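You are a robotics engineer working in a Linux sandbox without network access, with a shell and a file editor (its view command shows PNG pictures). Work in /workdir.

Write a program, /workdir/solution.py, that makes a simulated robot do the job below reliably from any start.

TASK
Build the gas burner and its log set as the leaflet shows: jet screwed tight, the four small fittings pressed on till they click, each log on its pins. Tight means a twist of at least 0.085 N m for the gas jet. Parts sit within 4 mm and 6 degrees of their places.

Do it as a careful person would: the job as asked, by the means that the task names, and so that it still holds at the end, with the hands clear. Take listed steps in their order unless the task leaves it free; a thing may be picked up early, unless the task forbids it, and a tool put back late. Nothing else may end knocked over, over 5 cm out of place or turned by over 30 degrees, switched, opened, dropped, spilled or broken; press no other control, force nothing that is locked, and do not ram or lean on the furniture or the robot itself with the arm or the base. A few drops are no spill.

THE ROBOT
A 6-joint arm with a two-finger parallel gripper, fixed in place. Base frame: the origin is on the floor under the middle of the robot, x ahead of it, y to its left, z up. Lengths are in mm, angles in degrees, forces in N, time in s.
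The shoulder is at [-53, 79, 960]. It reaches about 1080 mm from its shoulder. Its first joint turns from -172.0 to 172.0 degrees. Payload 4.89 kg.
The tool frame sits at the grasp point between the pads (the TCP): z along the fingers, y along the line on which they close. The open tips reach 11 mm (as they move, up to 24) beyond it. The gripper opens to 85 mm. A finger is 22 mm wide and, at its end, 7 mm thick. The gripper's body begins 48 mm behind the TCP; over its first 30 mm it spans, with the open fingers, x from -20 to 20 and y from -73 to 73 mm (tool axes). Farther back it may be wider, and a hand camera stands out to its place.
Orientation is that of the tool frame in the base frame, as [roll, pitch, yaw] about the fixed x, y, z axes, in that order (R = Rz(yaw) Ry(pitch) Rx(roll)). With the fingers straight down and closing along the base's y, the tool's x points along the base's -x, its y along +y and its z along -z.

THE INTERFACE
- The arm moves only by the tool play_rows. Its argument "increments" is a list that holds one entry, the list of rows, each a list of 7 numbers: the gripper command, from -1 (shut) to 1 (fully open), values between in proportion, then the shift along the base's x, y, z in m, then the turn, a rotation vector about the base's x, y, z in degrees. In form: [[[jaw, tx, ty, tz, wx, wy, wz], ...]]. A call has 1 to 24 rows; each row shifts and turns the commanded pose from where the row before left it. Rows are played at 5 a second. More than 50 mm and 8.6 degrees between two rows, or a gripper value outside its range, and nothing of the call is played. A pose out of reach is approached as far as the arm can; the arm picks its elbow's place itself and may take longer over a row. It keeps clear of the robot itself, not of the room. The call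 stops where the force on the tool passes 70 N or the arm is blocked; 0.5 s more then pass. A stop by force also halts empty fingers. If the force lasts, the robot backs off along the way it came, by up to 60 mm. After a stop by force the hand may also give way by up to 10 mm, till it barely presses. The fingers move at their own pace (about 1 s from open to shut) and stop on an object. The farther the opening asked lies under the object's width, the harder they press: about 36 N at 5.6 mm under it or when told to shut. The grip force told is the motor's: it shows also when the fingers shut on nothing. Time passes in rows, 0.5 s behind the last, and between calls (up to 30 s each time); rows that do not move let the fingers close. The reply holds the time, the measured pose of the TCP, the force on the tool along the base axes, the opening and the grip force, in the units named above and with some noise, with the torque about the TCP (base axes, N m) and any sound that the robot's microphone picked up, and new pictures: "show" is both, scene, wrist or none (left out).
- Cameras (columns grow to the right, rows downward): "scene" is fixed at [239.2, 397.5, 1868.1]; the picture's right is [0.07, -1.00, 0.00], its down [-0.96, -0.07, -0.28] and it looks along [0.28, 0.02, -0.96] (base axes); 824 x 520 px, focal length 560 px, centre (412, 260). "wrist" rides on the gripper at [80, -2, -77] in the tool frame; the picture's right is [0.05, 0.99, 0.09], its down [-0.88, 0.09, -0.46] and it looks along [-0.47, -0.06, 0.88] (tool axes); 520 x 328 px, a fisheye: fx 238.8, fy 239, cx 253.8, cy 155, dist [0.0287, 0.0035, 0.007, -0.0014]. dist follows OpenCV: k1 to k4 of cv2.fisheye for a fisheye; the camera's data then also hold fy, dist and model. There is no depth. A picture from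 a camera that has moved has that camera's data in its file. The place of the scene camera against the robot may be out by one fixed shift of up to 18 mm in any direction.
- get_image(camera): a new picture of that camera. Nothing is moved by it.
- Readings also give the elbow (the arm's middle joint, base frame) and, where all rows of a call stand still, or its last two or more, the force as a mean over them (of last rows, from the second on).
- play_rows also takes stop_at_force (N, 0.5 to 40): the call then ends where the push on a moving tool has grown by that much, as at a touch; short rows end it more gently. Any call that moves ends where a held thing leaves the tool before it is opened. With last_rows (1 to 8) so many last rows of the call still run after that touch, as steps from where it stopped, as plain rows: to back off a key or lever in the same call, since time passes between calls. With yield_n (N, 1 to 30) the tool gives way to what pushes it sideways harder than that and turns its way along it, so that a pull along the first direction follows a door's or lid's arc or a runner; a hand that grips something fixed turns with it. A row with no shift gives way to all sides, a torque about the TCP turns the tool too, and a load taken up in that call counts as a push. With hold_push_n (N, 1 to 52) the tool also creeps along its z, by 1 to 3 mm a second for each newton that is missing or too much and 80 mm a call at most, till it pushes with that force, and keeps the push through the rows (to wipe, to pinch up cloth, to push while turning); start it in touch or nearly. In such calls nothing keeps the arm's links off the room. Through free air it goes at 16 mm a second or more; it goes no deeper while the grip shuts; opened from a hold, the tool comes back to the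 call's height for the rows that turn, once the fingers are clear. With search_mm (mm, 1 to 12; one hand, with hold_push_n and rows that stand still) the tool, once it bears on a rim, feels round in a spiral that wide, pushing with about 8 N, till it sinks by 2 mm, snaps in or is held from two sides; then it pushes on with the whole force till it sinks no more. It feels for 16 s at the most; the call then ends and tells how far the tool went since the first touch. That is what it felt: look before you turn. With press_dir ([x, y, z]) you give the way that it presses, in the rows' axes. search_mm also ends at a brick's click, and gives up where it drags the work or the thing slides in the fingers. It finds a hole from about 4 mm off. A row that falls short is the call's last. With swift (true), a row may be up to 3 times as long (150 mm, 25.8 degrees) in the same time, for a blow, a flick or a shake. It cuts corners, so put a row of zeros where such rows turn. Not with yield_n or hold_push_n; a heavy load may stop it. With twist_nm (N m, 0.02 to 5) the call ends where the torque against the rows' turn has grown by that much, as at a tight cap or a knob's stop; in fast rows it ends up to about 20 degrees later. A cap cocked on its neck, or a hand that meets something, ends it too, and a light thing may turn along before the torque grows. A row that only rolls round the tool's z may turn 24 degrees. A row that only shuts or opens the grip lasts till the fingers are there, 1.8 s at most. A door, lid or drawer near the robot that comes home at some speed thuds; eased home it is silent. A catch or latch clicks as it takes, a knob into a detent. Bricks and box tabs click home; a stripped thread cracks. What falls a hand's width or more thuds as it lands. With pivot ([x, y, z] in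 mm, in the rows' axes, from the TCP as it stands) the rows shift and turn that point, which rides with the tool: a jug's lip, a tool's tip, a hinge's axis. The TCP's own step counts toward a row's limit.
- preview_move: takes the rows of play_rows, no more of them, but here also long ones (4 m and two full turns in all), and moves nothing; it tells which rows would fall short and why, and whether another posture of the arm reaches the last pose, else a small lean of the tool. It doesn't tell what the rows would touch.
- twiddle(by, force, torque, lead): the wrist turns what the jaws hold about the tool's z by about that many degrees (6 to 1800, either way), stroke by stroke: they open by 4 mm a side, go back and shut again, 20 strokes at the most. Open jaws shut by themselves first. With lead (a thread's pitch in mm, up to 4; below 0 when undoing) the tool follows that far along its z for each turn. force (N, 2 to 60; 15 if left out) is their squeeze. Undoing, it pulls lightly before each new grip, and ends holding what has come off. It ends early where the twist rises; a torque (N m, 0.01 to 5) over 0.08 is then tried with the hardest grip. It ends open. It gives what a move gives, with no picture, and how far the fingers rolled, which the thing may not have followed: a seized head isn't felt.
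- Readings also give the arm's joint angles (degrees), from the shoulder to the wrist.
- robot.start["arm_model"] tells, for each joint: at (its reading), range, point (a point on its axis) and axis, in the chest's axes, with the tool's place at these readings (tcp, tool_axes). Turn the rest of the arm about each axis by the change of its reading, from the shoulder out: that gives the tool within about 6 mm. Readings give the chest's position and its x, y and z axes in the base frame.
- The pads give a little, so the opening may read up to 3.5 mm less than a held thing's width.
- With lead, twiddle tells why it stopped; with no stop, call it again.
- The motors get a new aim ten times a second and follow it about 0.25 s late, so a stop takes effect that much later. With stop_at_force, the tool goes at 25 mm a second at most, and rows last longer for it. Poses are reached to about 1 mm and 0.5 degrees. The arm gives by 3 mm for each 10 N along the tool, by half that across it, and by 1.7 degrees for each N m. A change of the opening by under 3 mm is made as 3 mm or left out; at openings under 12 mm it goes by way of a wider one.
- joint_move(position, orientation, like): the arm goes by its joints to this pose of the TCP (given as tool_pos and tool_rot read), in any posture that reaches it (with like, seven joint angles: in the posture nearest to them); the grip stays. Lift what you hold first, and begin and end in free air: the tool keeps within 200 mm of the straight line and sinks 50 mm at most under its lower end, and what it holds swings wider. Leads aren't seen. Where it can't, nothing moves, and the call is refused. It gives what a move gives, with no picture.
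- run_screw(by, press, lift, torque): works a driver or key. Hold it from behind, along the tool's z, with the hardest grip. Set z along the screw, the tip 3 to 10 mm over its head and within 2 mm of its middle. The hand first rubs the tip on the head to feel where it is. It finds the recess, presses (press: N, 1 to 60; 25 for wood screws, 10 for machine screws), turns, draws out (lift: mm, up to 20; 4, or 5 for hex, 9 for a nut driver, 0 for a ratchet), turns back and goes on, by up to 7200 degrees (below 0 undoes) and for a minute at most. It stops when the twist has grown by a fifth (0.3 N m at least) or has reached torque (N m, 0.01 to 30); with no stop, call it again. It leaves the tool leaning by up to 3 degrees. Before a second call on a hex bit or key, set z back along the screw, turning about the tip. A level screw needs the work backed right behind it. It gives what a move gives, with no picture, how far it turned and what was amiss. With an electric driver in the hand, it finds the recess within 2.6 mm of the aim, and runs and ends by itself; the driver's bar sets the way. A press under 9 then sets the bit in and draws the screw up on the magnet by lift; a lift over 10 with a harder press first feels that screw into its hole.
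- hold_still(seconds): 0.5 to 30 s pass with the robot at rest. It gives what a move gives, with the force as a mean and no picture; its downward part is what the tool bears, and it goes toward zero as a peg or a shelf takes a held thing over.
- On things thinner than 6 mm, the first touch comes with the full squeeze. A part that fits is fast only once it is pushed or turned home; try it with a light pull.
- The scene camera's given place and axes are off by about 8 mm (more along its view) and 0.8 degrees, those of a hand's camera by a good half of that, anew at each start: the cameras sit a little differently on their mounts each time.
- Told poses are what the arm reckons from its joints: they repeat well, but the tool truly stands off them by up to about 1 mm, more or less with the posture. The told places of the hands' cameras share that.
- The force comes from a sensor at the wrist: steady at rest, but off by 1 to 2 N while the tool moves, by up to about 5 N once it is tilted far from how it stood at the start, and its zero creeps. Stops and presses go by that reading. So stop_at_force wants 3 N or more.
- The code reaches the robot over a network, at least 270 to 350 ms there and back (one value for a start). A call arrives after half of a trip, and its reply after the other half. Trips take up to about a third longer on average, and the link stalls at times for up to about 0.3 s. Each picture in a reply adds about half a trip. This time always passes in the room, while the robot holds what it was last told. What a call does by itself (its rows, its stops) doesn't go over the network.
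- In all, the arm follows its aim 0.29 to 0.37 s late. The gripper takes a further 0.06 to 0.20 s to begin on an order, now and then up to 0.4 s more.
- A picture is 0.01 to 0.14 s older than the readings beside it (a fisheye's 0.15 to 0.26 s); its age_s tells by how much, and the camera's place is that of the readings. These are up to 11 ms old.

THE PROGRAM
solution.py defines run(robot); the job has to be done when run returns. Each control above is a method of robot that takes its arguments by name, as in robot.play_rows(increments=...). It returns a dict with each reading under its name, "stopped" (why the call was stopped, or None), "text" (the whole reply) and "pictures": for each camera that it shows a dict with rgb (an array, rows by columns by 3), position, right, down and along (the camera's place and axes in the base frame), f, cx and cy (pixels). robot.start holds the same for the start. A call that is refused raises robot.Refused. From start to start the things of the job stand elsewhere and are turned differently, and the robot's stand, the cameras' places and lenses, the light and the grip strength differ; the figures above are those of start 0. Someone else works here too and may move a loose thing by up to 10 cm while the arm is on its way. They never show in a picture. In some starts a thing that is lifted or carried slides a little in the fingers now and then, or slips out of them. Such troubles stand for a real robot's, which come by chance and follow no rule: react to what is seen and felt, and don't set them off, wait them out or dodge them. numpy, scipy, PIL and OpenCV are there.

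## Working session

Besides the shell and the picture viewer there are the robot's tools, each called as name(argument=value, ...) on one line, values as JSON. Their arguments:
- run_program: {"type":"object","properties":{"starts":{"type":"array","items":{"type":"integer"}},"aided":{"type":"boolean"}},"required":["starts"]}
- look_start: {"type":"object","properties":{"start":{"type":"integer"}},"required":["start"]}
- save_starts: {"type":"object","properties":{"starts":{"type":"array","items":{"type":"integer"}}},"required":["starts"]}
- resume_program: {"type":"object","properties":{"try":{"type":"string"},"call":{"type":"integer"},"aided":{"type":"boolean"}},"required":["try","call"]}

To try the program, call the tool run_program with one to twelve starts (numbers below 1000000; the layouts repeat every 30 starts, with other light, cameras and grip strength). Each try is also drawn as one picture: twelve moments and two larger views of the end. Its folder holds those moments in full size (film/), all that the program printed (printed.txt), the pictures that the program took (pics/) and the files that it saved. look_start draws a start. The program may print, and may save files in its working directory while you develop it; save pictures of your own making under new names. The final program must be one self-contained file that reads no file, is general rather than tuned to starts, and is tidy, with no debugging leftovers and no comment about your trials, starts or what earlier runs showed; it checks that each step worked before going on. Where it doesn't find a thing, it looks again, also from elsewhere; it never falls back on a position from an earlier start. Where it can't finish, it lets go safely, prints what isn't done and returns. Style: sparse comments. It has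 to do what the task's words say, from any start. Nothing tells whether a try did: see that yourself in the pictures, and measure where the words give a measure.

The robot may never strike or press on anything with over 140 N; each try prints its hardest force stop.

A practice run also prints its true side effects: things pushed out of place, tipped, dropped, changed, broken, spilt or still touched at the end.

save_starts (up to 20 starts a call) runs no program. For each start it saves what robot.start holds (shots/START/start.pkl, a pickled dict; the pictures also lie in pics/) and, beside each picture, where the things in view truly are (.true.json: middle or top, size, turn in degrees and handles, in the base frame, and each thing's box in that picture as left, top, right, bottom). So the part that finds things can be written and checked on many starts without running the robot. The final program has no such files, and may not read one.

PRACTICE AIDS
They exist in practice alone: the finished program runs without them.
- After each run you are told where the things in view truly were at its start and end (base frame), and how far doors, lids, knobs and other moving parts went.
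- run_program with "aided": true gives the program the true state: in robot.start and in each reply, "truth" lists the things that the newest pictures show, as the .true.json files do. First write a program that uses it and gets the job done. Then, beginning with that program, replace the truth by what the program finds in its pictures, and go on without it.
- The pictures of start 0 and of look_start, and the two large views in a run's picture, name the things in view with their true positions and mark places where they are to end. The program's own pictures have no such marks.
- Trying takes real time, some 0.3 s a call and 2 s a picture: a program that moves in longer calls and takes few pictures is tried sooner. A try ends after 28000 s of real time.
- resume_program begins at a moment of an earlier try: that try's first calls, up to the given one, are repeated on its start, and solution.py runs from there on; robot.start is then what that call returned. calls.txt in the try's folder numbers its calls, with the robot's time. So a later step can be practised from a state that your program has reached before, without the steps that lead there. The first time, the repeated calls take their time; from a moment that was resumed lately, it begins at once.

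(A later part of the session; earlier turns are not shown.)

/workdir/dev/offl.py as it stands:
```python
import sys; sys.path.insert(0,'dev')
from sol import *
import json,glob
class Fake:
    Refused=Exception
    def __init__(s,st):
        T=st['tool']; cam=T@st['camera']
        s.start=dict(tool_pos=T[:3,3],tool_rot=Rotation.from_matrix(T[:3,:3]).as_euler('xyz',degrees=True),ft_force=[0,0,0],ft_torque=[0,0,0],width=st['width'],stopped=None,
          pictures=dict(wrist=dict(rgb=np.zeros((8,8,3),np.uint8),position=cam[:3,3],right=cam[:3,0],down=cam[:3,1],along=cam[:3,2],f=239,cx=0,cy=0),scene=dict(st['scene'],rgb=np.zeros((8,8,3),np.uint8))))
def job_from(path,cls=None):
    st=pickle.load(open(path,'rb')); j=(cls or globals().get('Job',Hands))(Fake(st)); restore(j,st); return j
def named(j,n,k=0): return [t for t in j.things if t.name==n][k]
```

```bash
cd /workdir && cat dev/src/07*
```

```text
# ---------------------------------------------------------------- moving about and looking

SEARCH_ORDER = ['oak log', 'ash log', 'burner bar', 'grate bar', 'grate bar', 'birch log', 'birch log', 'charred log',
                'igniter button', 'flame sensor', 'pilot hood', 'spark electrode', 'gas jet']
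SURE = 0.35
# Radius of each arc from which the table is surveyed, and the side to which the camera is turned on it.
ARCS = (620, -90), (480, -45), (700, -135)


class Bench:
    """What the robot knows of the table, and how it moves over it."""

    def __init__(self, robot):
        self.robot, self.arm = robot, Arm(robot)
        self.things, self.mounted = [], []
        self.pan = self.table = self.palette = None
        self.load = self.held = None
        self.doubt, self.rigour = 0.47, 1.0
        scene = View(robot.start['pictures']['scene']).T
        self.centre = scene[:3, 3] + scene[:3, 2] * (SHOULDER[2] - 220 - scene[2, 3]) / scene[2, 2]

    def room(self, *without):
        return Room(self.table, [t for t in self.things if t is not self.load and t not in without])

    def loose(self):
        return [t for t in self.things if t.name in HOLDS and t not in self.mounted]

    def scenery(self, *without):
        return [(t.shape, self.arm.T @ self.held if t is self.load else t.T) for t in self.things if t not in without]

    def gap(self, T):
        room = self.room()
        gap = room.hand_gap(T, self.arm.width)
        return min(gap, room.gap(self.load.shape.boxes, T @ self.held)) if self.load else gap

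    def overhang(self, T):
        """How far the fingers and their load reach below the TCP."""
        points = corners(hand_boxes(round(self.arm.width))[:4], T)
        if self.load:
            points = np.vstack([points, apply(T @ self.held, self.load.shape.points)])
        return T[2, 3] - points[:, 2].min()

    def route(self, goal):
        a, b = posture(self.arm.T), posture(goal)
        ends = [min(self.gap(T), 8) - 1.5 for T in (self.arm.T, goal)]
        if norm(goal[:3, 3] - self.arm.T[:3, 3]) < 70 and abs(a - b)[3:].max() < 25:
            path = between(self.arm.T, goal, 15, 4)
            if all(self.gap(T) > min(ends) for T in path):
                return path
        for height, radius in sorted(itertools.product((90, 120, 155, 200, 250, 310), (999, 600, 480, 380)),
                                     key=lambda v: v[0] - v[1] / 3):
            over = [np.r_[q[:2], max(q[2], self.table.height + height + self.overhang(T)), q[3:]]
                    for q, T in ((a, self.arm.T), (b, goal))]
            inner = [np.r_[q[0], min(q[1], radius), q[2:]] for q in over]
            legs = [sweep(p, q) for p, q in zip([a, over[0], *inner, over[1]], [over[0], *inner, over[1], b])]
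            needs = ends[0], ends[0], 18, ends[1], ends[1]
            if all(self.gap(T) > needs[k] for k in (2, 1, 3, 0, 4) for T in legs[k]):
                return sum(legs, [])
        raise Trouble('no free way for the arm')

    def go(self, goal):
        arm = self.arm
        for _ in range(2):
            if stop := arm.follow(self.route(goal)):
                raise Trouble(f'the arm {stop}')
            if norm(arm.T[:3, 3] - goal[:3, 3]) < 6:
                return
            note('short', arm.T[:3, 3] - goal[:3, 3], posture(goal))  #DBG
        BARRED.append(posture(goal))
        raise Trouble('the arm fell short of a pose')

    def view_of(self, target, distance, side=None, pitch=20):
        """Takes a picture of a point from the nearest free pose to the one asked."""
        side = bearing(self.arm.T[:3, 0]) if side is None else side
        changes = itertools.product(range(-165, 181, 15), range(-60, 21, 10), (0, 30, 60, 110))
        for veer, lean, more in sorted(changes, key=lambda c: abs(c[0]) / 3 + abs(c[1]) + c[2] / 2):
            T = self.arm.aimed(target, distance + more, hand_axes(side + veer, pitch + lean))
            if reachable(T) and T[2, 3] - self.overhang(T) > self.table.height + 45 and self.gap(T) > 22:
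                self.go(T)
                return self.arm.look()
        raise Trouble('no free place to look from')

    def overview(self, radius, side):
        """Pictures from along an arc high over the table."""
        turns = np.clip(bearing(self.centre - SHOULDER) + np.arange(-60, 49, 18), -91, 125)
        views = []
        for b in turns if bearing(self.arm.T[:3, 3] - SHOULDER) < turns[3] else turns[::-1]:
            T = pose(SHOULDER + radius * heading(b) + 80 * UP, hand_axes(b + side))
            if not self.table:
                self.arm.follow(sweep(posture(self.arm.T), posture(T)))
            elif self.gap(T) > 15:
                self.go(T)
            views.append(self.arm.look())
        return views

    def survey(self):
        """Finds the pan, the camera's error, the table and the parts."""
        views = []
        for arc in ARCS:
            views += self.overview(*arc)
            T, mount, agree = find_pan([v.again(self.arm.mount) for v in views], self.centre)
            if agree > 0.5:
                break
        else:
            raise Trouble('the burner pan is not to be seen')
        self.set_out(T, mount, views)
        inward = bearing(SHOULDER - self.pan.middle())
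        for x, y, distance, side, pitch in ((-70, -20, 215, -120, 25), (70, -20, 215, -60, -5), (0, 0, 280, -20, 25),
                                            (-60, -40, 235, 20, -15), (80, -30, 215, 70, 25), (0, -20, 235, 130, 5)):
            views.append(self.view_of(apply(T, (x, y, DECK)), distance, inward + side, pitch))
        for reaches in (9, 7, 5, 4, 3, 2), (2, 1.5, 1.5):
            T, mount, agree = calibrate(T, views, mount, (), reaches)
        note('pan', T[:3, 3], agree, 'mount', mount[:3, 3], turn_vector(mount[:3, :3]))  #DBG
        self.set_out(T, mount, views)
        arcs = list(ARCS[1:])
        for name in SEARCH_ORDER:
            while not self.discover(name, views, SURE if arcs else 0.7 * SURE) and arcs:
                views += self.overview(*arcs.pop())
        self.discover('wooden rest', views, 0)

    def set_out(self, T, mount, views):
        self.pan, self.arm.mount = Thing('burner pan', T), mount
        self.palette = Palette(T, [v.again(mount) for v in views])
        self.table = Table(T, views, self.palette)
        self.things = [self.pan, find_leaflet(self.pan, views, self.palette, self.table)]

    def discover(self, name, views, least):
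        thing, worth = find(name, views, self.palette, self.table.height, self.table.area, self.things)
        note(name, worth, thing and off(thing))  #DBG
        if worth > least:
            self.things.append(thing)
        return worth > least

    def seek(self, thing, name, views, area):
        """The likeliest part of that name on the table or else on the pan, and its worth."""
        known = [t for t in self.things[1:] if t is not thing and t.name != 'wooden rest']
        ways, floor = range(len(LIES[name]) if name in SMALL or thing.fell else 1), self.table.height
        found = find(name, views, self.palette, floor, area, known + [self.pan], ways, thing.fell)
        rim = cv2.convexHull(np.float32(apply(self.pan.T, self.pan.shape.points)[:, :2]))
        size, deck = cv2.intersectConvexConvex(np.float32(area), rim)
        if found[1] > 2 * SURE or size < 100:
            return found
        known.append(Thing('studs', self.pan.T))
        on_pan = find(name, views, self.palette, floor + DECK, deck[:, 0], known, ways, thing.fell, 'pan')
        return max(found, on_pan, key=lambda f: f[1])

    def spot(self, thing, views, area, least=SURE):
        """Looks for a loose part in the pictures; tells whether it is there."""
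        keep(self, f'spot{self.things.index(thing)}')  #DBG
        found, worth = self.seek(thing, thing.name, views, area)
        note('spot', thing.name, worth, found and off(found))  #DBG
        if there := worth > least * (0.85 + self.rigour / 2 if thing.name in SMALL else self.rigour):
            thing.T = found.T
        draw(views[0], [(thing.shape, thing.T)], 'spot')  #DBG
        return there

    def mistaken(self, thing, views):
        """Tells whether a small part looks more like another one, and if so swaps the two."""
        rivals = [t for t in self.loose() if t.name in SMALL and thing.name in SMALL]
        best = max(rivals, key=lambda t: self.seek(thing, t.name, views, disc(thing.middle(), 15))[1], default=thing)
        thing.T, best.T = best.T, thing.T
        if best is not thing: note('TROUBLE', 'mistaken', thing.name, best.name)  #DBG
        return best is not thing

    def search(self, thing):
        """Looks for a part round where it was, then all over the table."""
        place, side = thing.middle(), bearing(self.arm.T[:3, 0])
        return self.spot(thing, [self.view_of(place, 300, side + veer) for veer in (0, 80, -80)], disc(place, 200)) \
            or any(self.spot(thing, self.overview(*arc), self.table.area) for arc in ARCS)

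    def close_views(self, thing):
        """Pictures of a part from close by, a long one lying across the first."""
        side = bearing(self.arm.T[:3, 0])
        if thing.name not in SMALL:
            side += wrap(bearing(thing.T[:3, 0]) + 90 - side, 180)
        views = [self.view_of(thing.middle(), 160 + 0.4 * thing.shape.radius, side)]
        if propped(thing):
            side, end = bearing(self.arm.T[:3, 0]), 0.67 * thing.shape.radius * thing.T[:3, 0]
            views += [self.view_of(thing.middle() + s * end, 190, side + s * 90, -5) for s in (-1, 1)]
        return views

    def orient(self, thing, views, up):
        """Tells a top log's underside from its top: by the bark if it lies flat, else by how it was set down."""
        seen = bark(thing, views[0])
        if not thing.fell:
            thing.bark = seen
            return
        if roll_of(thing):
            over = thing.T[:3, 2] @ up < 0
        else:
            over = max(np.sum(thing.bark * s) for s in (seen, seen[::-1, ::-1])) < thing.likeness
            note('bark', max(np.sum(thing.bark * s) for s in (seen, seen[::-1, ::-1])))  #DBG
            thing.likeness -= 0.05 * over
        if over:
            thing.T = thing.T @ pose(2 * thing.shape.middle, rx(180))
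            settle(thing, views, self.scenery(thing), 2)
        note('orient', over, roll_of(thing), off(thing))  #DBG

    def locate(self, thing):
        """Finds a loose part from close by, wherever it has got to."""
        up = thing.T[:3, 2]
        for least in [1.5 * SURE] + [SURE] * 4:
            place, views = thing.middle(), self.close_views(thing)
            if self.spot(thing, views, disc(place, 40), least):
                if norm(thing.middle() - place) < 25 and not self.mistaken(thing, views):
                    if thing.name in TOP_LOGS:
                        self.orient(thing, views, up)
                    return
            elif not self.search(thing):
                break
        raise Trouble(f'the {thing.name} is not to be seen')

    def assembly(self):
        """The pan and what is mounted on it, as one shape."""
        return Shape(*[Solid(s.tone, apply(inverse(self.pan.T) @ t.T, s.points), s.trust)
                       for t in [self.pan] + self.mounted for s in t.shape.solids])

    def move_pan(self, T):
        change = T @ inverse(self.pan.T)
        for thing in [self.pan] + self.mounted:
            thing.T = change @ thing.T

    def register(self, view):
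        """Fits the pan and what is on it to a fresh picture."""
        T, agree = fit_pose(self.assembly(), self.pan.T, [view], (2, 2, 0.6, 0.02, 0.02, 0.6),
                            self.scenery(self.pan, *self.mounted), reaches=(4, 3, 2, 1.5))
        note('register', T[:3, 3] - self.pan.T[:3, 3], turn_vector(T[:3, :3] @ self.pan.T[:3, :3].T), agree)  #DBG
        if agree < self.doubt:
            if not self.search_pan():
                self.doubt = max(0.25, agree - 0.1)
            raise Trouble('the burner pan had to be found anew')
        self.move_pan(T)

    def search_pan(self):
        """Finds the pan from high up; tells whether it has moved."""
        views, others = self.overview(*ARCS[0]), self.scenery(self.pan, self.load, *self.mounted)
        shape, fits = self.assembly(), []
        for T in self.pan.T, *patches('burner pan', views, self.palette, self.table, others):
            T = T @ pose(R=rz(180 * (T[:3, 0] @ self.pan.T[:3, 0] < 0)))
            fits.append(fit_pose(shape, T, views, (20, 20, 0.1, 0.02, 0.02, 5), others, reaches=(9, 7, 5, 4, 3, 2)))
        T = max(fits, key=lambda f: f[1])[0]
        note('pan found', T[:3, 3] - self.pan.T[:3, 3], [f[1] for f in fits])  #DBG
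        moved = norm(T[:3, 3] - self.pan.T[:3, 3]) > 3
        self.move_pan(T)
        return moved
```

```bash
cd /workdir && cat dev/src/08*
```

```text
# ---------------------------------------------------------------- handling

# A part's place in the pan's frame, and how far above it the part is clear of its pins.
Place = namedtuple('Place', 'name x y z yaw entry')
PLACES = [
    Place('gas jet', -122, SPINE, 22.2, None, 8),
    Place('burner bar', 0, SPINE, 34, 0, 12),
    *[Place(name, x, STUD_ROW, 20.2, None, 10) for name, x in STUDS.items()],
    *[Place('grate bar', x, SPINE, DECK, 90, 14) for x in (-80, 80)],
    Place('ash log', 0, SPINE - 45, 71, 0, 22.5),
    Place('oak log', 0, SPINE + 45, 71, 0, 22.5),
    Place('birch log', -79, SPINE, 105.2, 115, 15),
    Place('birch log', 79, SPINE, 105.2, 65, 15),
    Place('charred log', 0, SPINE, 105.2, 90, 15),
]
HANDY = 6, 9
PADS = np.array([0, 0, 16])
# Shifts and turns, in the tool's axes, by which a part may have slid between the pads.
SLIDES = [(0, 0, 3.5, 0, 0, 0), (0, 0, 7, 0, 0, 0)]
TIPS = [(0, 0, 0, 0, 4.5, 0), (0, 0, 0, 0, -4.5, 0)]
WIDE_SLIDES = [(x, 0, z, 0, tip, 0) for tip in (0, 6, -6, 12, -12) for x in range(-8, 9, 4) for z in (-4, 0, 5, 10)]


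def squared(held):
    """The pose in the hand of a part whose flat sides have laid themselves against the pads."""
    side = held[:3, abs(held[1, :3]).argmax()]
    return pose(PADS, swing(side * np.sign(side[1]), (0, 1, 0))) @ pose(-PADS) @ held


class Hands(Bench):
    def grip(self, thing, grasp):
        """Takes hold of a part if it is still where it was seen."""
        arm, held, before = self.arm, inverse(grasp.T) @ thing.T, thing.middle()
        arm.jaws(grasp.opening)
        self.go(backed(grasp.T, 35))
        view = arm.look()
        agree = settle(thing, [view], self.scenery(thing), 2, shifts=() if thing.name in SMALL else (-3.5, 3.5))
        note('last look', agree, thing.middle() - before, off(thing))  #DBG
        draw(view, [(thing.shape, thing.T)], 'last')  #DBG
        if agree < (0.25 if thing.fell else 0.4 * self.rigour) or norm(thing.middle() - before) > 5:
            return False
        T = shifted(grasp.T, thing.middle() - before)
        arm.trim(backed(T, 35))
        if not arm.slide(T[:3, 3] - arm.T[:3, 3], 5, 7):
            arm.trim(T)
            held = shifted(held, (T[:3, 3] - arm.T[:3, 3]) @ T[:3, :3] * (1, 0, 1))
            arm.jaws(0)
            note('gripped', arm.width, arm.force, arm.T[:3, 3] - T[:3, 3])  #DBG
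            if abs(arm.width + 1 - HOLDS[thing.name].width) < (14 if roll_of(thing) else 4):
                flat = thing.name in ('grate bar', 'burner bar')
                self.load, self.held, arm.holding = thing, squared(held) if flat else held, arm.width
                arm.slide(25 * UP, 8)
                note('lifted', arm.width, arm.force, arm.torque)  #DBG
                return True
            arm.jaws(grasp.opening)
        arm.line(backed(T, 40))
        return False

    def release(self, margin=5):
        """Opens the fingers a little and draws the hand back."""
        arm, thing = self.arm, self.load
        thing.T, arm.holding, self.load = arm.T @ self.held, 0, None
        arm.jaws(max(arm.width, HOLDS[thing.name].width) + 2 * margin)
        arm.line(backed(arm.T, 40), 10)

    def put(self, T):
        """Sets the held part down on the table."""
        arm = self.arm
        self.go(shifted(T, 30 * UP) @ inverse(self.held))
        self.measure(arm.look())
        arm.trim(shifted(T, 25 * UP) @ inverse(self.held))
        arm.slide(-19 * UP, 4, 4) or arm.slide(-8 * UP, 1.5, 3)
        note('put', (arm.T @ self.held)[2, 3] - T[2, 3], arm.force)  #DBG
        self.release()

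    def recover(self):
        """Frees the hand after a step that went wrong."""
        arm, thing = self.arm, self.load
        arm.play([np.zeros(6)] * 5)
        if thing and arm.width > 2 and (arm.holding or self.gap(arm.T) >= Room.FAR):
            arm.slide(30 * UP, 4, 25)
            self.put(thing.T)
        elif thing:
            # The fingers may have shut on the top of a part that has come down.
            arm.jaws(arm.width + 10 if arm.width > 2 else 0)
            self.reckon_fall(thing)
        arm.line(raised(arm.T, 50))

    def reckon_fall(self, thing):
        """Guesses where a part that slipped has landed: on its pins, or on whatever lay under it."""
        T, seat, room = self.arm.T @ self.held, self.nearest_seat(self.place_for(thing)), self.room()
        fall, self.load = apply(T, thing.shape.middle) - thing.middle(), None
        if norm((T - seat)[:2, 3]) < (4 if thing.name in SMALL else 10):
            thing.T = seat
            self.mounted.append(thing)
            return
        thing.T, thing.fell = shifted(thing.T, fall * (1, 1, 0)), True
        thing.spin(bearing(T[:3, 0]) - bearing(thing.T[:3, 0]))
        while thing.name not in SMALL and room.gap(thing.shape.boxes, thing.T, False) < 0:
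            thing.T = shifted(thing.T, 5 * UP)

    def free_spots(self, thing, shun):
        """Places on the table with room round them, the best first."""
        chart = Chart(self.table.area, 10, 20)
        free = np.uint8(chart.within)
        inset = cv2.distanceTransform(free, cv2.DIST_L2, 5) * chart.step
        for other in self.room(thing).things:
            cells = (apply(other.T, other.shape.points)[:, :2] - chart.xy[0, 0]) / chart.step
            cv2.fillConvexPoly(free, cv2.convexHull(np.int32(cells)), 0)
        free[~chart.within] = 1
        space = cv2.distanceTransform(free, cv2.DIST_L2, 5) * chart.step
        strain = np.maximum(abs(norm(chart.xy - SHOULDER[:2], axis=2) - 650) - 130, 0)
        score = 50 + np.minimum(space, 100) + 0.5 * np.minimum(inset, 120) - 0.5 * strain \
            - 0.03 * norm(chart.xy - thing.middle()[:2], axis=2)
        for point in shun:
            score -= np.maximum(220 - norm(chart.xy - point[:2], axis=2), 0)
        score[(inset < 50) | (space < 35)] = 0
        return [np.r_[chart.xy[at], self.table.height] for at, worth in chart.peaks(score, 25, 55) if worth > 0]

    def ways(self, thing):
        """The grasps that suit the mounting of a part."""
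        options = grasps(thing, self.table.height)
        if thing.name not in SMALL and thing.T[2, 2] < 0.99:
            return []
        if thing.name == 'gas jet':
            return [g for g in options if g.T[2, 2] < -0.999]
        if thing.name == 'burner bar':
            tab = apply(thing.T, (122, 0, 12))
            return [g for g in options if 55 < apply(inverse(g.T), tab)[0] < 88]
        return options

    def stages(self, thing, shun):
        """Poses on the table from which the part can well be taken to its place."""
        R = thing.T[:3, :3] if thing.name in STUDS else np.eye(3)
        R = ry(90) if R[2, 2] < -0.8 else R
        place, lie = self.place_for(thing), resting(thing.name, R)
        options = self.ways(Thing(thing.name, shifted(lie, self.table.height * UP)))
        room, found, settings = self.room(thing), [], {}
        # A part that has rolled over is turned back by no more than 55 degrees at a time.
        laid = resting(thing.name, R @ rx(roll_of(thing) - np.clip(roll_of(thing), -55, 55)))
        for spot, yaw in itertools.product(self.free_spots(thing, shun), range(0, 360, 30)):
            move = pose(spot, rz(yaw)) @ pose(-self.table.height * UP)
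            there = Thing(thing.name, pose(spot, rz(yaw)) @ lie)
            if self.table.inset(there) > 20 \
                    and all(room.gap(thing.shape.boxes, shifted(there.T, h * UP), False) > 12 for h in (0, 25, 50)):
                onward = plan(Room(self.table, room.things + [there]), there, self.seats(place),
                              [g._replace(T=move @ g.T) for g in options], HANDY[thing.name in SMALL], settings)
                found += [pose(spot, rz(yaw)) @ laid] * bool(onward)
            if len(found) > 7:
                break
        return found

    def fetch(self, thing, shun=()):
        """Moves a part to where it is easier to take, or first what is in the way."""
        rolls = (20, -20, 10, -10, 0) if roll_of(thing) else (0, 10, -10)
        stages, options = self.stages(thing, shun), grasps(thing, self.table.height, rolls)
        others = [t for t in self.loose() if t is not thing and not shun]
        if found := plan(self.room(), thing, stages, options):
            note('fetch', thing.name, len(stages), found.cost, posture(found.grasp.T).round(), found.seat[:3, 3])  #DBG
            if self.grip(thing, found.grasp):
                self.put(found.seat)
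        elif found := plan(self.room(*others), thing, stages, options):
            self.make_way(others, [found.grasp.T, backed(found.grasp.T, 40)], found.grasp.opening)
        elif stroke := raking(self.room(thing), thing):
            self.rake(thing, *stroke)
        elif stroke := raking(self.room(thing, *others), thing):
            self.make_way(others, [stroke[0], shifted(*stroke)], 0)
        else:
            raise Trouble(f'the {thing.name} cannot be reached')

    def make_way(self, things, poses, opening):
        thing = max(things, key=lambda t: tightness(Room(self.table, [t]), poses, opening))
        note('TROUBLE', 'in the way', thing.name)  #DBG
        self.locate(thing)
        self.fetch(thing, [poses[0][:3, 3], *linkage(posture(poses[0]))[1]])

    def rake(self, thing, T, pull):
        """Draws a part that cannot be gripped where it lies aside with the shut fingers."""
        arm = self.arm
        note('rake', thing.name, posture(T).round(), pull)  #DBG
        arm.jaws(0)
        self.go(backed(T, 40))
        arm.trim(backed(T, 40))
        arm.slide(T[:3, 3] - arm.T[:3, 3], 4, 4)
        arm.slide(pull, 4, 20)
        note('raked', arm.force, arm.T[:3, 3] - T[:3, 3])  #DBG
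        arm.line(shifted(backed(arm.T, 15), 25 * UP), 10)
        thing.T = shifted(thing.T, pull * (1 if thing.name in SMALL else 0.5))

    def place_for(self, thing):
        return [p for p in PLACES if p.name == thing.name][sum(t.name == thing.name for t in self.mounted)]

    def measure(self, view, widely=True):
        """Fits the held part, which may have slid or tipped between the pads, to a picture."""
        tool, thing = self.arm.T, self.load
        others = () if thing.name in SMALL else self.scenery(thing)
        keep(self, 'measure')  #DBG

        def fit(starts):
            return fit_pose(thing.shape, tool @ self.held, [view], (0.5, 0.6, 1, 0.7, 1, 1), others,
                            tool[:3, :3], (5, 4, 3, 2, 1.5), apply(tool, PADS), starts)

        T, agree = fit(SLIDES if thing.name in SMALL else TIPS + SLIDES)
        if thing.name in SLENDER and agree < 0.75 and (tipped := fit(TIPS))[1] > agree + 0.09:
            T, agree = tipped
        wide = None  #DBG
        if widely and agree < 0.5 and (wide := fit(WIDE_SLIDES))[1] > max(0.5, agree + 0.15):
            T, agree = wide
        held = inverse(tool) @ T  #DBG
        note('measure', 100 if wide else 4, apply(held, thing.shape.middle) - apply(self.held, thing.shape.middle), turn_vector(held[:3, :3] @ self.held[:3, :3].T), agree, off(Thing(thing.name, T)))  #DBG
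        if agree > (0.35 if widely else 0.5) * self.rigour:
            self.held = inverse(tool) @ T
        return agree > 0.35 * self.rigour

    def seats(self, place):
        yaws = range(0, 360, 15) if place.yaw is None else [place.yaw + a for a in (0, 180)]
        loose = pose(4 * UP if place.name in STUDS else (0, 0, 0))
        return [self.pan.T @ loose @ pose(place[1:4], rz(a)) for a in yaws[:1 if place.name == 'burner bar' else None]]

    def nearest_seat(self, place):
        """The seat that asks the least turn of the held part."""
        R = (self.arm.T @ self.held)[:3, :3]
        if place.yaw is None:
            return pose(apply(self.pan.T, place[1:4]), swing(R[:, 2], UP) @ R)
        return max(self.seats(place), key=lambda seat: seat[:3, 0] @ R[:, 0])

    def align(self, place, clear):
        """Brings the held part over its pins by sight, that far clear of them."""
        arm, high = self.arm, clear > 20
        for _ in range(3):
            view = arm.look()
            self.register(view)
            seen = self.measure(view, high)
            draw(view, [(self.load.shape, arm.T @ self.held), (self.assembly(), self.pan.T)], 'align')  #DBG
            if high and not seen:
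                raise Trouble('the part does not sit in the fingers as it should')
            goal = shifted(self.nearest_seat(place), (place.entry + clear) * UP) @ inverse(self.held)
            far = norm(goal[:3, 3] - arm.T[:3, 3])
            arm.trim(goal)
            note('aligned', far, arm.T[:3, 3] - goal[:3, 3], turn_vector(arm.T[:3, :3] @ goal[:3, :3].T))  #DBG
            if far < 1.5:
                break

    def height(self, place):
        """How far the held part is above its seat."""
        return (self.arm.T @ self.held)[2, 3] - self.pan.T[2, 3] - place.z
```

```bash
cd /workdir && cat dev/src/05* dev/src/09*
```

```text
# ---------------------------------------------------------------- the arm

SHOULDER = np.array([60.0, 0.0, 960.0])
SIDE_STEP, WRIST_LINK, TOOL_LENGTH = 134.0, 100.0, 242.0
STRETCH, FOLD = 814.0, 230.0
# Postures of which the arm has fallen short.
BARRED = []


def posture(T):
    """Base turn, wrist radius, TCP height and the three wrist angles that give a tool pose."""
    wrist = T[:3, 3] - TOOL_LENGTH * T[:3, 2] - SHOULDER
    base = bearing(wrist) - np.degrees(np.arcsin(min(1, SIDE_STEP / norm(wrist[:2]))))
    out, left = heading(base), heading(base + 90)
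    link = unit(np.cross(T[:3, 2], left))
    spin = np.degrees(np.arctan2(T[:3, 1] @ link, -T[:3, 0] @ link))
    return np.array([base, (wrist - WRIST_LINK * link) @ out, T[2, 3],
                     np.degrees(np.arctan2(link[2], link @ out)), angle_between(T[:3, 2], left), spin])


def linkage(q):
    """Tool axes and the three wrist joints' places, from the forearm on, of a posture."""
    base, radius, height, lift, sway, spin = q
    R = rz(base) @ ry(-lift) @ rx(90 - sway) @ ry(180) @ rz(spin)
    link = rz(base) @ ry(-lift)[:, 0]
    first = SHOULDER + radius * heading(base)
    first[2] = height - TOOL_LENGTH * R[2, 2] - WRIST_LINK * link[2]
    second = first + SIDE_STEP * heading(base + 90)
    return R, np.array([first, second, second + WRIST_LINK * link])


def tool_pose(q):
    """The tool pose of a posture, drawn in as far as the arm's length asks."""
    rise = linkage(q)[1][0, 2] - SHOULDER[2]
    R, joints = linkage([q[0], min(q[1], np.sqrt(max(STRETCH ** 2 - rise ** 2, 0))), *q[2:]])
    return pose(joints[2] + TOOL_LENGTH * R[:, 2], R)


def reachable(T):
    q = posture(T)
    base, radius, _, lift, sway, spin = q
    return FOLD < norm(linkage(q)[1][0] - SHOULDER) <= STRETCH + 0.01 and radius > max(150, 3 * abs(base) - 30) \
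        and -108 < base < 120 and abs(lift) < 75 and 20 < sway < 160 and abs(spin) < 171 \
        and all(norm((q - other) / (15, 40, 80, 25, 30, 90)) > 1 for other in BARRED)


def between(A, B, step=45.0, angle=8.0):
    """Poses along the straight way from A to B."""
    d, w = B[:3, 3] - A[:3, 3], turn_vector(B[:3, :3] @ A[:3, :3].T)
    n = max(1, int(np.ceil(max(norm(d) / step, norm(w) / angle))))
    return [pose(A[:3, 3] + d * k / n, turn(w * k / n) @ A[:3, :3]) for k in range(1, n + 1)]


def sweep(a, b):
    """Poses along the even change from one posture to another."""
    change = abs(b - a) * (14, 1, 1, 6, 6, 5.5)
    n = max(1, int(np.ceil(norm(change) / 38)))
    return [tool_pose(a + (b - a) * k / n) for k in range(1, n + 1)]


class Arm:
    def __init__(self, robot):
        self.robot, self.opening, self.mount = robot, 85.0, np.eye(4)
        self.heard, self.holding = '', 0
        BARRED.clear()
        self.read(robot.start)
        picture = robot.start['pictures'].get('wrist') or robot.get_image(camera='wrist')['pictures']['wrist']
        self.camera = inverse(self.T) @ View(picture).told

    def read(self, reply):
        self.T = pose(reply['tool_pos'], Rotation.from_euler('xyz', reply['tool_rot'], degrees=True).as_matrix())
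        self.force, self.torque = np.array(reply['ft_force']), np.array(reply['ft_torque'])
        self.width = reply['width']
        self.heard += str(reply.get('heard', ''))
        if self.holding and (self.width < self.holding - 5 or 'left the tool' in str(reply['stopped'])):
            self.holding = 0
            raise Trouble('the part slipped out of the fingers')
        return reply['stopped']

    def play(self, steps, **options):
        """Plays steps of shift and turn; returns why the arm stopped early, if it did."""
        jaw = float(np.clip(self.opening / 42.5 - 1, -1, 1))
        rows = [[jaw, *(float(v) / 1000 for v in s[:3]), *(float(v) for v in s[3:])] for s in steps]
        options.setdefault('show', 'none')
        for k in range(0, len(rows), 24):
            stop = self.read(self.robot.play_rows(increments=[rows[k:k + 24]], **options))
            if stop:
                return stop
        return None

    def follow(self, poses, **options):
        steps, last = [], self.T
        for target in poses:
            for T in between(last, target, 48.0, 8.4):
                steps.append([*(T[:3, 3] - last[:3, 3]), *turn_vector(T[:3, :3] @ last[:3, :3].T)])
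                last = T
        return self.play(steps + [np.zeros(6)], **options)

    def line(self, T, step=20.0, **options):
        return self.follow(between(self.T, T, step, 5.0), **options)

    def trim(self, T):
        """Takes out what is left of the error, in the whole steps that the arm resolves."""
        for _ in range(3):
            d, w = T[:3, 3] - self.T[:3, 3], turn_vector(T[:3, :3] @ self.T[:3, :3].T)
            step = np.r_[np.round(d) * (abs(d) > 0.62), np.round(2 * w) / 2 * (abs(w) > 0.3)]
            if not step.any():
                return
            n = int(max(norm(d) / 10, norm(w) / 3)) + 1
            self.play([step / n] * n + [np.zeros(6)])

    def slide(self, d, step, force=None):
        """A straight shift that ends early at a touch of the given force."""
        n = max(1, int(np.ceil(norm(d) / step - 1e-6)))
        options = {'stop_at_force': force} if force else {}
        return self.play([np.r_[np.asarray(d) / n, 0, 0, 0]] * n, **options)

    def jaws(self, opening):
        self.opening = opening
        return self.play([np.zeros(6)] * 3)

    def look(self):
        picture = self.robot.get_image(camera='wrist')['pictures']['wrist']
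        return View(picture, self.T, self.width).again(self.mount)

    def aimed(self, target, distance, R):
        """The tool pose with axes R whose camera looks at the target."""
        return pose(target - R @ (self.camera[:3, 3] + distance * self.camera[:3, 2]), R)


def backed(T, distance):
    return shifted(T, -distance * T[:3, 2])


def raised(T, height):
    return tool_pose(posture(shifted(T, height * UP)))


def hand_axes(side, pitch=0.0):
    """Fingers down with the camera toward the given bearing, then swung toward that side."""
    return rz(side) @ rx(180) @ ry(pitch)


# ---------------------------------------------------------------- clearance

def box_gap(boxes, points):
    """Least signed distance of the points from any of the boxes."""
    d = abs(points[:, None] - boxes.mean(1)) - (boxes[:, 1] - boxes[:, 0]) / 2
    return (norm(np.maximum(d, 0), axis=2) + np.minimum(d.max(2), 0)).min()


CORNERS = np.array(list(itertools.product((0, 1), repeat=3)))


def corners(boxes, T):
    return apply(T, boxes[:, CORNERS, (0, 1, 2)].reshape(-1, 3))


class Room:
    """The table, the wall behind it and what stands on it."""

    FAR = 30.0

    def __init__(self, table, things):
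        self.table, self.things = table, things

    def bounds_gap(self, points, floor=True):
        gap = self.table.wall[1] - (points @ self.table.wall[0]).max()
        return min(gap, points[:, 2].min() - self.table.height) if floor else gap

    def gap(self, boxes, T, floor=True):
        points, back = corners(boxes, T), inverse(T)
        gap = min(self.FAR, self.bounds_gap(points, floor))
        for thing in self.things:
            if gap < 0:
                break
            if box_gap(boxes, apply(back, thing.middle())[None]) - thing.shape.radius > gap:
                continue
            skin = apply(back @ thing.T, thing.shape.skin())
            skin = skin[((skin > boxes[:, 0].min(0) - gap) & (skin < boxes[:, 1].max(0) + gap)).all(1)]
            if len(skin):
                gap = min(gap, box_gap(boxes, skin))
            if gap < 4 and thing.shape.holds(apply(inverse(thing.T), points)).any():
                gap = min(gap, -1)
        return gap

    def arm_gap(self, T):
        first, second, third = linkage(posture(T))[1]
        inward = unit(SHOULDER - first)
        balls = np.array([first, second, third, (first + second) / 2, (second + third) / 2,
                          first + 90 * inward, first + 180 * inward])
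        gap = min(self.FAR, self.bounds_gap(balls) - 65)
        for thing in self.things:
            if norm(balls - thing.middle(), axis=1).min() - thing.shape.radius - 65 < gap:
                skin = apply(thing.T, thing.shape.skin()[::3])
                gap = min(gap, norm(skin[:, None] - balls, axis=2).min() - 65)
        return gap

    def finger_gap(self, T, width):
        return self.gap(hand_boxes(round(width))[:4], T, floor=False)

    def body_gap(self, T, width):
        return min(self.gap(hand_boxes(round(width))[4:], T), self.arm_gap(T))

    def hand_gap(self, T, width):
        return min(self.gap(hand_boxes(round(width)), T), self.arm_gap(T))


# ---------------------------------------------------------------- the job

# The fingers' opening, and the height on a fitting at which their tips bear when they press it on.
PRESS = {'pilot hood': (0, 36), 'spark electrode': (5, 28.6), 'flame sensor': (0, 44), 'igniter button': (0, 21.2)}
# Offsets along and across the pads at which a part is tried; before each zero it is aligned anew.
PROBES = (0, 0), (0, 0), (2, 0), (-2, 0), (0, 0), (0, 1.8), (0, -1.8), (4, 0), (-4, 0)


class Job(Hands):
    done, tight = 0, False

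    def take(self, place):
        """Gets a part into the hand in a way that suits its place; returns the seat to make for."""
        if not any(t.name == place.name for t in self.loose()) \
                and not any(self.discover(place.name, self.overview(*arc), SURE / 2) for arc in ARCS):
            raise Trouble(f'the {place.name} is not to be seen')
        thing = min((t for t in self.loose() if t.name == place.name),
                    key=lambda t: norm(t.middle() - self.pan.middle()))
        for _ in range(8):
            self.locate(thing)
            found = plan(self.room(), thing, self.seats(place), self.ways(thing), HANDY[thing.name in SMALL] + 2)
            if not found:
                self.fetch(thing)
                continue
            note('plan', thing.name, found.cost, posture(found.grasp.T).round(), posture(found.seat @ inverse(thing.T) @ found.grasp.T).round())  #DBG
            if self.grip(thing, found.grasp):
                return found.seat
        raise Trouble(f'the {thing.name} could not be taken')

    def ease(self, place):
        """Lowers the held part, giving way to the pins' chamfers; tells whether it went on."""
        arm, still = self.arm, [np.zeros(6)] * 2
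        arm.play(still)
        force, torque = arm.force, arm.torque
        if not arm.slide(-(self.height(place) + 4.5) * UP, 1.5, 4):
            return False
        for _ in range(16):
            push, wrench = arm.force - force, (arm.torque - torque)[2]
            note('ease', self.height(place), push, arm.torque - torque)  #DBG
            if self.height(place) < (5 if place.name == 'gas jet' else 2):
                break
            aside = np.round(unit(push[:2])) * (norm(push[:2]) > max(1.2, 0.35 * push[2]))
            veer = 0.5 * np.sign(wrench) * (place.yaw is not None and abs(wrench) > 0.1)
            step = np.r_[aside, -1.5 * (push[2] < 5), 0, 0, veer]
            if not step.any():
                break
            arm.play([step] + still)
        arm.slide(max(0, (arm.force - force)[2] / 2.5 - 0.5) * UP, 3)
        return (1 if place.name == 'gas jet' else -3) < self.height(place) < max(5.5, place.entry - 7)

    def lower(self, place):
        """Feels the held part onto its pins."""
        arm = self.arm
        across = unit(arm.T[:3, 1] * (1, 1, 0))
        for a, b in PROBES:
            if not (a or b):
                self.align(place, 3)
            miss = a * np.cross(across, UP) + b * across
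            note('try', a, b)  #DBG
            arm.trim(shifted(self.nearest_seat(place), miss + (place.entry + 3) * UP) @ inverse(self.held))
            if self.ease(place):
                return
            arm.slide((place.entry + 3 - self.height(place)) * UP, 3)
        raise Trouble(f'the {place.name} does not go onto its place')

    def screw(self, thing):
        """Runs the jet down its thread, then turns on till the wrist feels it stand fast."""
        arm, flats = self.arm, apply(thing.T, (0, 0, 5 + tip_reach(18)))
        arm.jaws(30)
        above = pose(flats + 30 * UP, hand_axes(bearing(arm.T[:3, 0])))
        self.go(above)
        arm.trim(above)
        arm.slide(flats - arm.T[:3, 3], 4, 5)
        for _ in range(4):
            if arm.read(self.robot.twiddle(by=1500, force=15, torque=0.12, lead=1)):
                slack = arm.torque[2]
                arm.jaws(0)
                for _ in range(25 * (arm.width > 15)):
                    arm.play([(0, 0, 0, 0, 0, -1), np.zeros(6), np.zeros(6)])
                    note('twist', arm.torque[2] - slack)  #DBG
                    if arm.torque[2] - slack > 0.2:
                        print(f'gas jet: tightened with {arm.torque[2] - slack:.2f} N m')
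                        self.tight = True
                        break
            arm.jaws(30)
            if self.tight:
                break
            arm.slide(flats - 2 * UP - arm.T[:3, 3], 4, 5)
        arm.line(backed(arm.T, 40), 10)

    def clicked(self):
        return self.arm.heard.rfind('snap') > self.arm.heard.rfind('pop')

    def press(self, thing):
        """Presses a fitting down with the fingertips till it clicks."""
        arm, (opening, height) = self.arm, PRESS[thing.name]
        top = apply(thing.T, (0, 0, height))
        arm.jaws(opening)
        side, room = bearing(arm.T[:3, 0]), self.room(thing)
        poses = [pose(top + tip_reach(opening) * UP, hand_axes(side + a)) for a in range(-180, 180, 15)]
        T = min(poses, key=lambda T: tightness(room, [T], opening) + angle_between(T[:3, 0], heading(side)) / 90)
        self.go(shifted(T, 25 * UP))
        arm.trim(shifted(T, 15 * UP))
        arm.slide(-19 * UP, 2, 5)
        note('touched', arm.T[:3, 3] - T[:3, 3], arm.force)  #DBG
        for _ in range(10):
            if self.clicked() or arm.force[2] > 52 or arm.T[2, 3] < T[2, 3] - 6:
                break
            arm.play([(0, 0, -1.5, 0, 0, 0)] * 2 + [np.zeros(6)])
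            note('pressing', arm.T[:3, 3] - T[:3, 3], arm.force)  #DBG
        for _ in range(5):
            if arm.force[2] > 6:
                arm.play([(0, 0, (arm.force[2] - 3) / 3, 0, 0, 0), np.zeros(6)])
        arm.jaws(16)
        arm.slide(25 * UP, 6)

    def mount(self, place):
        """Takes the part, puts it on its place and lets go."""
        arm = self.arm
        seat = self.take(place)
        thing, arm.heard = self.load, ''
        self.go(shifted(seat, (place.entry + 28) * UP) @ inverse(self.held))
        self.align(place, 28)
        arm.trim(shifted(self.nearest_seat(place), (place.entry + 3) * UP) @ inverse(self.held))
        snapshot(self)  #DBG
        self.lower(place)
        seat = self.nearest_seat(place)
        self.release()
        thing.T = seat
        self.mounted.append(thing)

    def in_place(self, thing):
        """Tells whether a slanting look from some side shows the part where it belongs."""
        side = bearing(self.arm.T[:3, 0])
        for veer in (0, 60, 120, 200, 280):
            view = self.view_of(thing.middle(), 175 + 0.5 * thing.shape.radius, side + veer, -10)
            self.register(view)
            keep(self, f'check{self.things.index(thing)}')  #DBG
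            turns = [(0, 0, 0, 0, 0, a) for a in (15, 30, 45) if thing.name == 'gas jet']
            T, agree = fit_pose(thing.shape, thing.T, [view], (1, 1, 1, 1, 1, 1), self.scenery(thing), starts=turns)
            miss = apply(T, thing.shape.middle) - thing.middle()
            note('check', thing.name, miss, turn_vector(thing.T[:3, :3].T @ T[:3, :3]), agree, off(thing))  #DBG
            draw(view, [(thing.shape, T)], 'check')  #DBG
            if agree > self.rigour * (0.45 if thing.name in ('grate bar', 'ash log') else 0.6) and norm(miss) < 3.5:
                return True
        return False

    def build(self, place):
        """Does one step of the leaflet, anew if it goes wrong."""
        for attempt in range(6):
            self.rigour = min(1.0, 1.1 - 0.1 * attempt)
            try:
                if attempt:
                    self.recover()
                if len(self.mounted) == self.done:
                    self.mount(place)
                thing = self.mounted[-1]
                if place.name in PRESS:
                    self.press(thing)
                elif not self.tight:
                    self.screw(thing)
                if not self.in_place(thing):
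                    self.mounted.pop().fell = True
                    raise Trouble('it is not on its place')
                if not self.tight or place.name in PRESS and not self.clicked():
                    raise Trouble('it is not fast yet')
                self.done += 1
                snapshot(self)  #DBG
                return
            except (Trouble, ValueError, self.robot.Refused) as trouble:
                print(f'{place.name}: {trouble}')
                note('TROUBLE', place.name, trouble)  #DBG
        raise Trouble(f'the {place.name} could not be mounted')

    def stand_clear(self):
        """Sets down what is still in the hand and lifts the hand away."""
        arm = self.arm
        if self.load:
            with suppress(Trouble):
                self.recover()
        arm.holding = 0
        if self.load:
            arm.slide((self.table.height - arm.T[2, 3]) * UP, 4, 5)
            self.release()
        arm.line(raised(arm.T, max(0, SHOULDER[2] + 60 - arm.T[2, 3])))


def run(robot):
    robot = Spy(robot)  #DBG
    job = Job(robot)
    try:
        job.survey()
        snapshot(job)  #DBG
        for place in PLACES:
            job.build(place)
        print('The burner and its log set are built.')
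    except Exception as trouble:
        print(f'Stopped: {trouble}. Not done:', ', '.join(place.name for place in PLACES[job.done:]))
    job.stand_clear()
    judge(job)  #DBG
    snapshot(job)  #DBG
```

```bash
cd /workdir && cat dev/build.sh; echo ----; cat dev/tail.py; echo ----; cat dev/ex7.py; echo ----; cat dev/kv.py; echo ----; ls dev; echo; cat dev/dbg*.py 2>/dev/null | head -150
```

```text
#!/bin/bash
# usage: build.sh [tail.py [state.pkl]] ; build.sh final
cd /workdir
if [ "$1" = final ]; then cat dev/src/*.py | grep -v '#DBG$' > solution.py; exit; fi
cat dev/src/*.py dev/dbg.py > dev/sol.py
cp dev/sol.py solution.py
if [ -n "$2" ]; then python3 -c "import base64,zlib;print('STATE = pickle.loads(zlib.decompress(base64.b64decode(%r)))'%base64.b64encode(zlib.compress(open('$2','rb').read())))" >> solution.py; else echo "STATE = None" >> solution.py; fi
[ -n "$1" ] && cat $1 >> solution.py
python3 -m py_compile solution.py
----


def run(robot):
    job = Job.__new__(Job); job.robot = Spy(robot); job.arm = Arm(job.robot); job.doubt = 0.47; job.rigour = 1; job.tight = True
    restore(job, STATE)
    job.centre = job.pan.middle(); job.done = len(job.mounted)
    for t in job.loose(): t.fell = t.name == PLACES[job.done].name
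    try:
        if job.load: job.recover()
        for place in PLACES[job.done:job.done + STATE.get('steps', 1)]:
            job.build(place)
    except Trouble as e:
        print('Stopped', e)
    job.stand_clear()
    snapshot(job)
----


class Drop(Job):
    def mount(self, place):
        if self.done not in self.which:
            return super().mount(place)
        self.which.remove(self.done)
        arm, rng = self.arm, self.rng
        seat = self.take(place)
        path = self.route(shifted(seat, (place.entry + 28) * UP) @ inverse(self.held))
        k = min(len(path), int(rng.integers(1, 14)))
        arm.follow(path[:k])
        arm.holding, arm.opening = 0, arm.width + 14
        arm.follow(path[k:k + 2]); arm.play([np.zeros(6)] * 3)
        arm.slide(20 * UP, 10); arm.jaws(0); arm.T = shifted(arm.T, -20 * UP)
        snapshot(self)
        raise Trouble(f'DROPPED {apply(inverse(self.pan.T), arm.T[:3, 3]).round()}')


def run(robot):
    job = Drop(Spy(robot))
    job.rng = np.random.default_rng(int(robot.start['pictures']['scene']['rgb'].sum()))
    job.which = set(job.rng.choice(13, 6, replace=False))
    import builtins; say = builtins.print
    globals()['print'] = lambda *a, **k: say(*a, **k) if k else None
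    try:
        job.survey()
        snapshot(job)
        for place in PLACES:
            job.build(place)
    except Trouble as trouble:
        say(f'Stopped: {trouble}')
    job.stand_clear()
    judge(job)
    snapshot(job)
----
from offl import *
import sol
def quiet(): sol.note=lambda *a:None
def kview(f):
    st=pickle.load(open(f,'rb')); DBG['calls']=0; j=job_from(f); v=View(st['picture'],j.arm.T,j.arm.width).again(j.arm.mount); return j,v,st
def crop(v,items,c,r=30,size=280,gain=1.5,others=()):
    fx=size/2/r; im=np.clip(v.rgb[:,:,::-1]*float(gain),0,255).astype(np.uint8)
    im=cv2.warpAffine(im,np.float32([[fx,0,size/2-fx*c[0]],[0,fx,size/2-fx*c[1]]]),(size,size),flags=cv2.INTER_CUBIC)
    for sh,T in items:
        for u in (outline(v,sh,T,others)[1]-c)*fx+size/2: cv2.circle(im,(int(round(u[0])),int(round(u[1]))),1,(0,0,255),-1)
    return im
def sheet(ims,cols):
    ims=list(ims)
    while len(ims)%cols: ims.append(ims[0]*0)
    cv2.imwrite('dev/v.png',np.vstack([np.hstack(ims[k:k+cols]) for k in range(0,len(ims),cols)]))
def views_at(d,calls,j):
    log={c:(n,r) for c,n,k,r in pickle.load(open(d+'/log.pkl','rb'))}
    order=[c for c in sorted(log) if log[c][0]=='get_image']
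    fs=sorted(glob.glob(d+'/pics/*_wrist.json'),key=lambda f:int(f.split('/')[-1].split('_')[0]))[1:]
    out=[]
    for c in calls:
        f=fs[order.index(c)]; p=json.load(open(f)); p['rgb']=cv2.imread(f[:-4]+'png')[:,:,::-1]
        r=log[max(k for k in log if k<c and 'tool_pos' in log[k][1])][1]
        T=pose(r['tool_pos'],Rotation.from_euler('xyz',r['tool_rot'],degrees=True).as_matrix())
        out.append(View(p,T,r['width']).again(j.arm.mount))
    return out
----
a.out
all0.pkl
all1.pkl
b.out
bak
build.sh
cache
calls.py
col.pkl
crop.py
data.py
dbg.py
dv.py
e1.py
e2.py
e3.py
e4.py
ecommon.py
ed.py
ex1.py
ex2.py
ex3.py
ex4.py
ex5.py
ex6.py
ex7.py
face0.pkl
face1.pkl
fit.py
geo.py
kv.py
lib0.py
m0.png
m1.png
m2.png
m3.png
m34.png
m4.png
m_bar.py
m_big.py
m_pan.py
m_pan2.py
m_small.py
meas2.pkl
meas3_0.pkl
meas3_1.pkl
mj.py
mont.py
offl.py
pan0.pkl
pc.py
reach.py
slips.py
sol.py
src
st.pkl
sum.sh
sum2.py
t.out
t.png
t.py
t1.py
t2.py
t_a.py
t_all.py
t_all2.py
t_b.py
t_bar.py
t_bark.py
t_btn.py
t_ch.py
t_chk.py
t_chk2.py
t_col.py
t_col2.py
t_face.py
t_find.py
t_flip.py
t_flip2.py
t_fold.py
t_h.py
t_jump.py
t_leaf.py
t_lf2.py
t_lf3.py
t_meas.py
t_meas2.py
t_meas3.py
t_ms.py
t_ms2.py
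t_pan.py
t_pic.py
t_plan.py
t_reg.py
t_rk.py
t_sv.py
t_w2.py
t_worth.py
t_wrong.py
tail.py
tail2.py
tail3.py
tail4.py
tr.py
v.png
v1.png
view.py



# ---------------------------------------------------------------- development only
import pickle, base64, time, zlib
np.set_printoptions(precision=2, suppress=True, linewidth=200)
DBG = dict(truth={}, calls=0, t=0, n=0, log=[], t0=time.process_time())


def note(*a):
    print(f"[{DBG['calls']} {DBG['t']:.0f}s cpu{time.process_time() - DBG['t0']:.0f}]", *[f'{x:.2f}' if isinstance(x, (float, np.floating)) else x for x in a], file=open('notes.txt', 'a') if 'robot' in DBG else None, flush=True)


def off(thing):
    ts = DBG['truth'].get(thing.name)
    if not ts:
        return str(thing.middle().round(1))
    t = min(ts, key=lambda t: norm(thing.middle() - t['centre']))
    return f"off {(thing.middle() - t['centre']).round(1)} yaw {t['yaw']} tilt {t['tilt']}"


class Spy:
    def __init__(self, robot):
        self._r, self.Refused, self.start = robot, robot.Refused, robot.start
        self._eat(robot.start)
        DBG['robot'] = 1

    def _eat(self, r):
        fresh = {}
        for t in r.get('truth', []):
            if 'centre' in t:
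                fresh.setdefault(t['name'], []).append(t)
        for n, ts in fresh.items():
            old = [o for o in DBG['truth'].get(n, []) if n in ('birch log', 'grate bar') and all(norm(np.array(o['centre']) - t['centre']) > 20 for t in ts)]
            DBG['truth'][n] = ts + old[:1]
        DBG['t'] = r.get('time_s', DBG['t'])

    def __getattr__(self, name):
        def call(**k):
            r = getattr(self._r, name)(**k)
            DBG['calls'] += 1
            self._eat(r)
            if r.get('pictures', {}).get('wrist'): DBG['picture'] = r['pictures']['wrist']
            extra = {x: r[x] for x in r if not x.startswith('stopped in') and x not in ('stopped', 'text', 'time_s', 'tool_pos', 'tool_rot', 'ft_force', 'ft_torque', 'width', 'gripper_force', 'joint angles', 'elbow', 'pictures', 'truth', 'chest position', 'chest axes', 'mean force', "joints allow a turn about the tool's z of")}
            if name != 'get_image' and (r.get('stopped') or extra or name != 'play_rows'):
                note('   >', name, (r.get('stopped') or '')[:150].replace('the force on the tool changed by as much as was asked; the commanded pose now lies on the row', 'TOUCH').split("'s line")[0], extra, r['ft_force'], r['width'])
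            DBG['log'].append((DBG['calls'], name, k, {x: r[x] for x in r if x != 'pictures'}))
            return r
        return call


def draw(view, items, name, fx=2, crop=None):
    im = cv2.resize(view.rgb[:, :, ::-1], None, fx=fx, fy=fx, interpolation=cv2.INTER_CUBIC)
    for k, (shape, T) in enumerate(items):
        _, uv, _, _ = outline(view, shape, T, [i for j, i in enumerate(items) if j != k])
        for u in (uv + 0.5) * fx - 0.5:
            cv2.circle(im, (int(round(u[0] * 4)), int(round(u[1] * 4))), 2, ((0, 0, 255), (0, 255, 0), (255, 0, 255))[min(k, 2)], -1, cv2.LINE_AA, 2)
    cv2.imwrite(f"d{DBG['calls']:04d}_{name.replace(' ', '_')}.jpg", im, [cv2.IMWRITE_JPEG_QUALITY, 92])


def keep(job, tag):
    if 'picture' not in DBG: return
    pickle.dump(dict(state(job), picture=DBG['picture']), open(f"k{DBG['calls']:04d}_{tag}.pkl", 'wb'))


def snapshot(job, tag=''):
    pickle.dump(state(job), open(f"s{DBG['calls']:04d}.pkl", 'wb'))
    pickle.dump(DBG['log'], open('log.pkl', 'wb'))
    note('snapshot', tag)


def state(job):
    ix = lambda t: None if t is None else job.things.index(t)
    return dict(things=[(t.name, t.T) for t in job.things], mounted=[ix(t) for t in job.mounted], load=ix(job.load), held=job.held,
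             mount=job.arm.mount, opening=job.arm.opening, camera=job.arm.camera, table=job.table.__dict__, palette=job.palette.__dict__, calls=DBG['calls'],
             truth=DBG['truth'], tool=job.arm.T, width=job.arm.width, scene={k: v for k, v in job.robot.start['pictures']['scene'].items() if k != 'rgb'})


def ortho(T):
    if T is None: return None
    U, _, V = np.linalg.svd(T[:3, :3])
    return pose(T[:3, 3], U @ V)


def restore(job, s):
    job.things = [Thing(n, ortho(T)) for n, T in s['things']]
    job.pan, job.mounted = job.things[0], [job.things[i] for i in s['mounted']]
    job.load, job.held = None if s['load'] is None else job.things[s['load']], ortho(s['held'])
    job.arm.mount, job.arm.opening, job.arm.camera = s['mount'], s['opening'], s['camera']
    job.table, job.palette = Table.__new__(Table), Palette.__new__(Palette)
    job.table.__dict__, job.palette.__dict__ = s['table'], s['palette']
    job.robot.start.setdefault('pictures', {})['scene'] = dict(s['scene'], rgb=np.zeros((8, 8, 3), np.uint8))
    DBG['calls'], DBG['truth'] = DBG['calls'] + s['calls'] + s.get('skew', 0), s['truth']


def judge(job):
    if not DBG['truth']: return
    job.arm.look()
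    tr = DBG['truth']; p = tr['burner pan'][0]
    P = pose(np.array(p['centre']) - 25 * UP, rz(p['yaw'])); bad = []; worst = 0
    for pl in PLACES:
        want = apply(P @ pose(pl[1:4], rz(pl.yaw or 0)), SHAPES[pl.name].middle)
        t = min(tr[pl.name], key=lambda t: norm(want - t['centre']))
        d = norm(want - t['centre']); a = 0 if pl.yaw is None else abs(wrap(t['yaw'] + 90 * (pl.name == 'grate bar') - p['yaw'] - pl.yaw, 360 if pl.name == 'burner bar' else 180))
        worst = max(worst, d)
        if d > 2.5 or a > 3 or t['tilt'] > 3: bad.append((pl.name, round(d, 1), a, t['tilt']))
    note('TROUBLE' if bad else 'JUDGE', bad or 'ok', worst)
```

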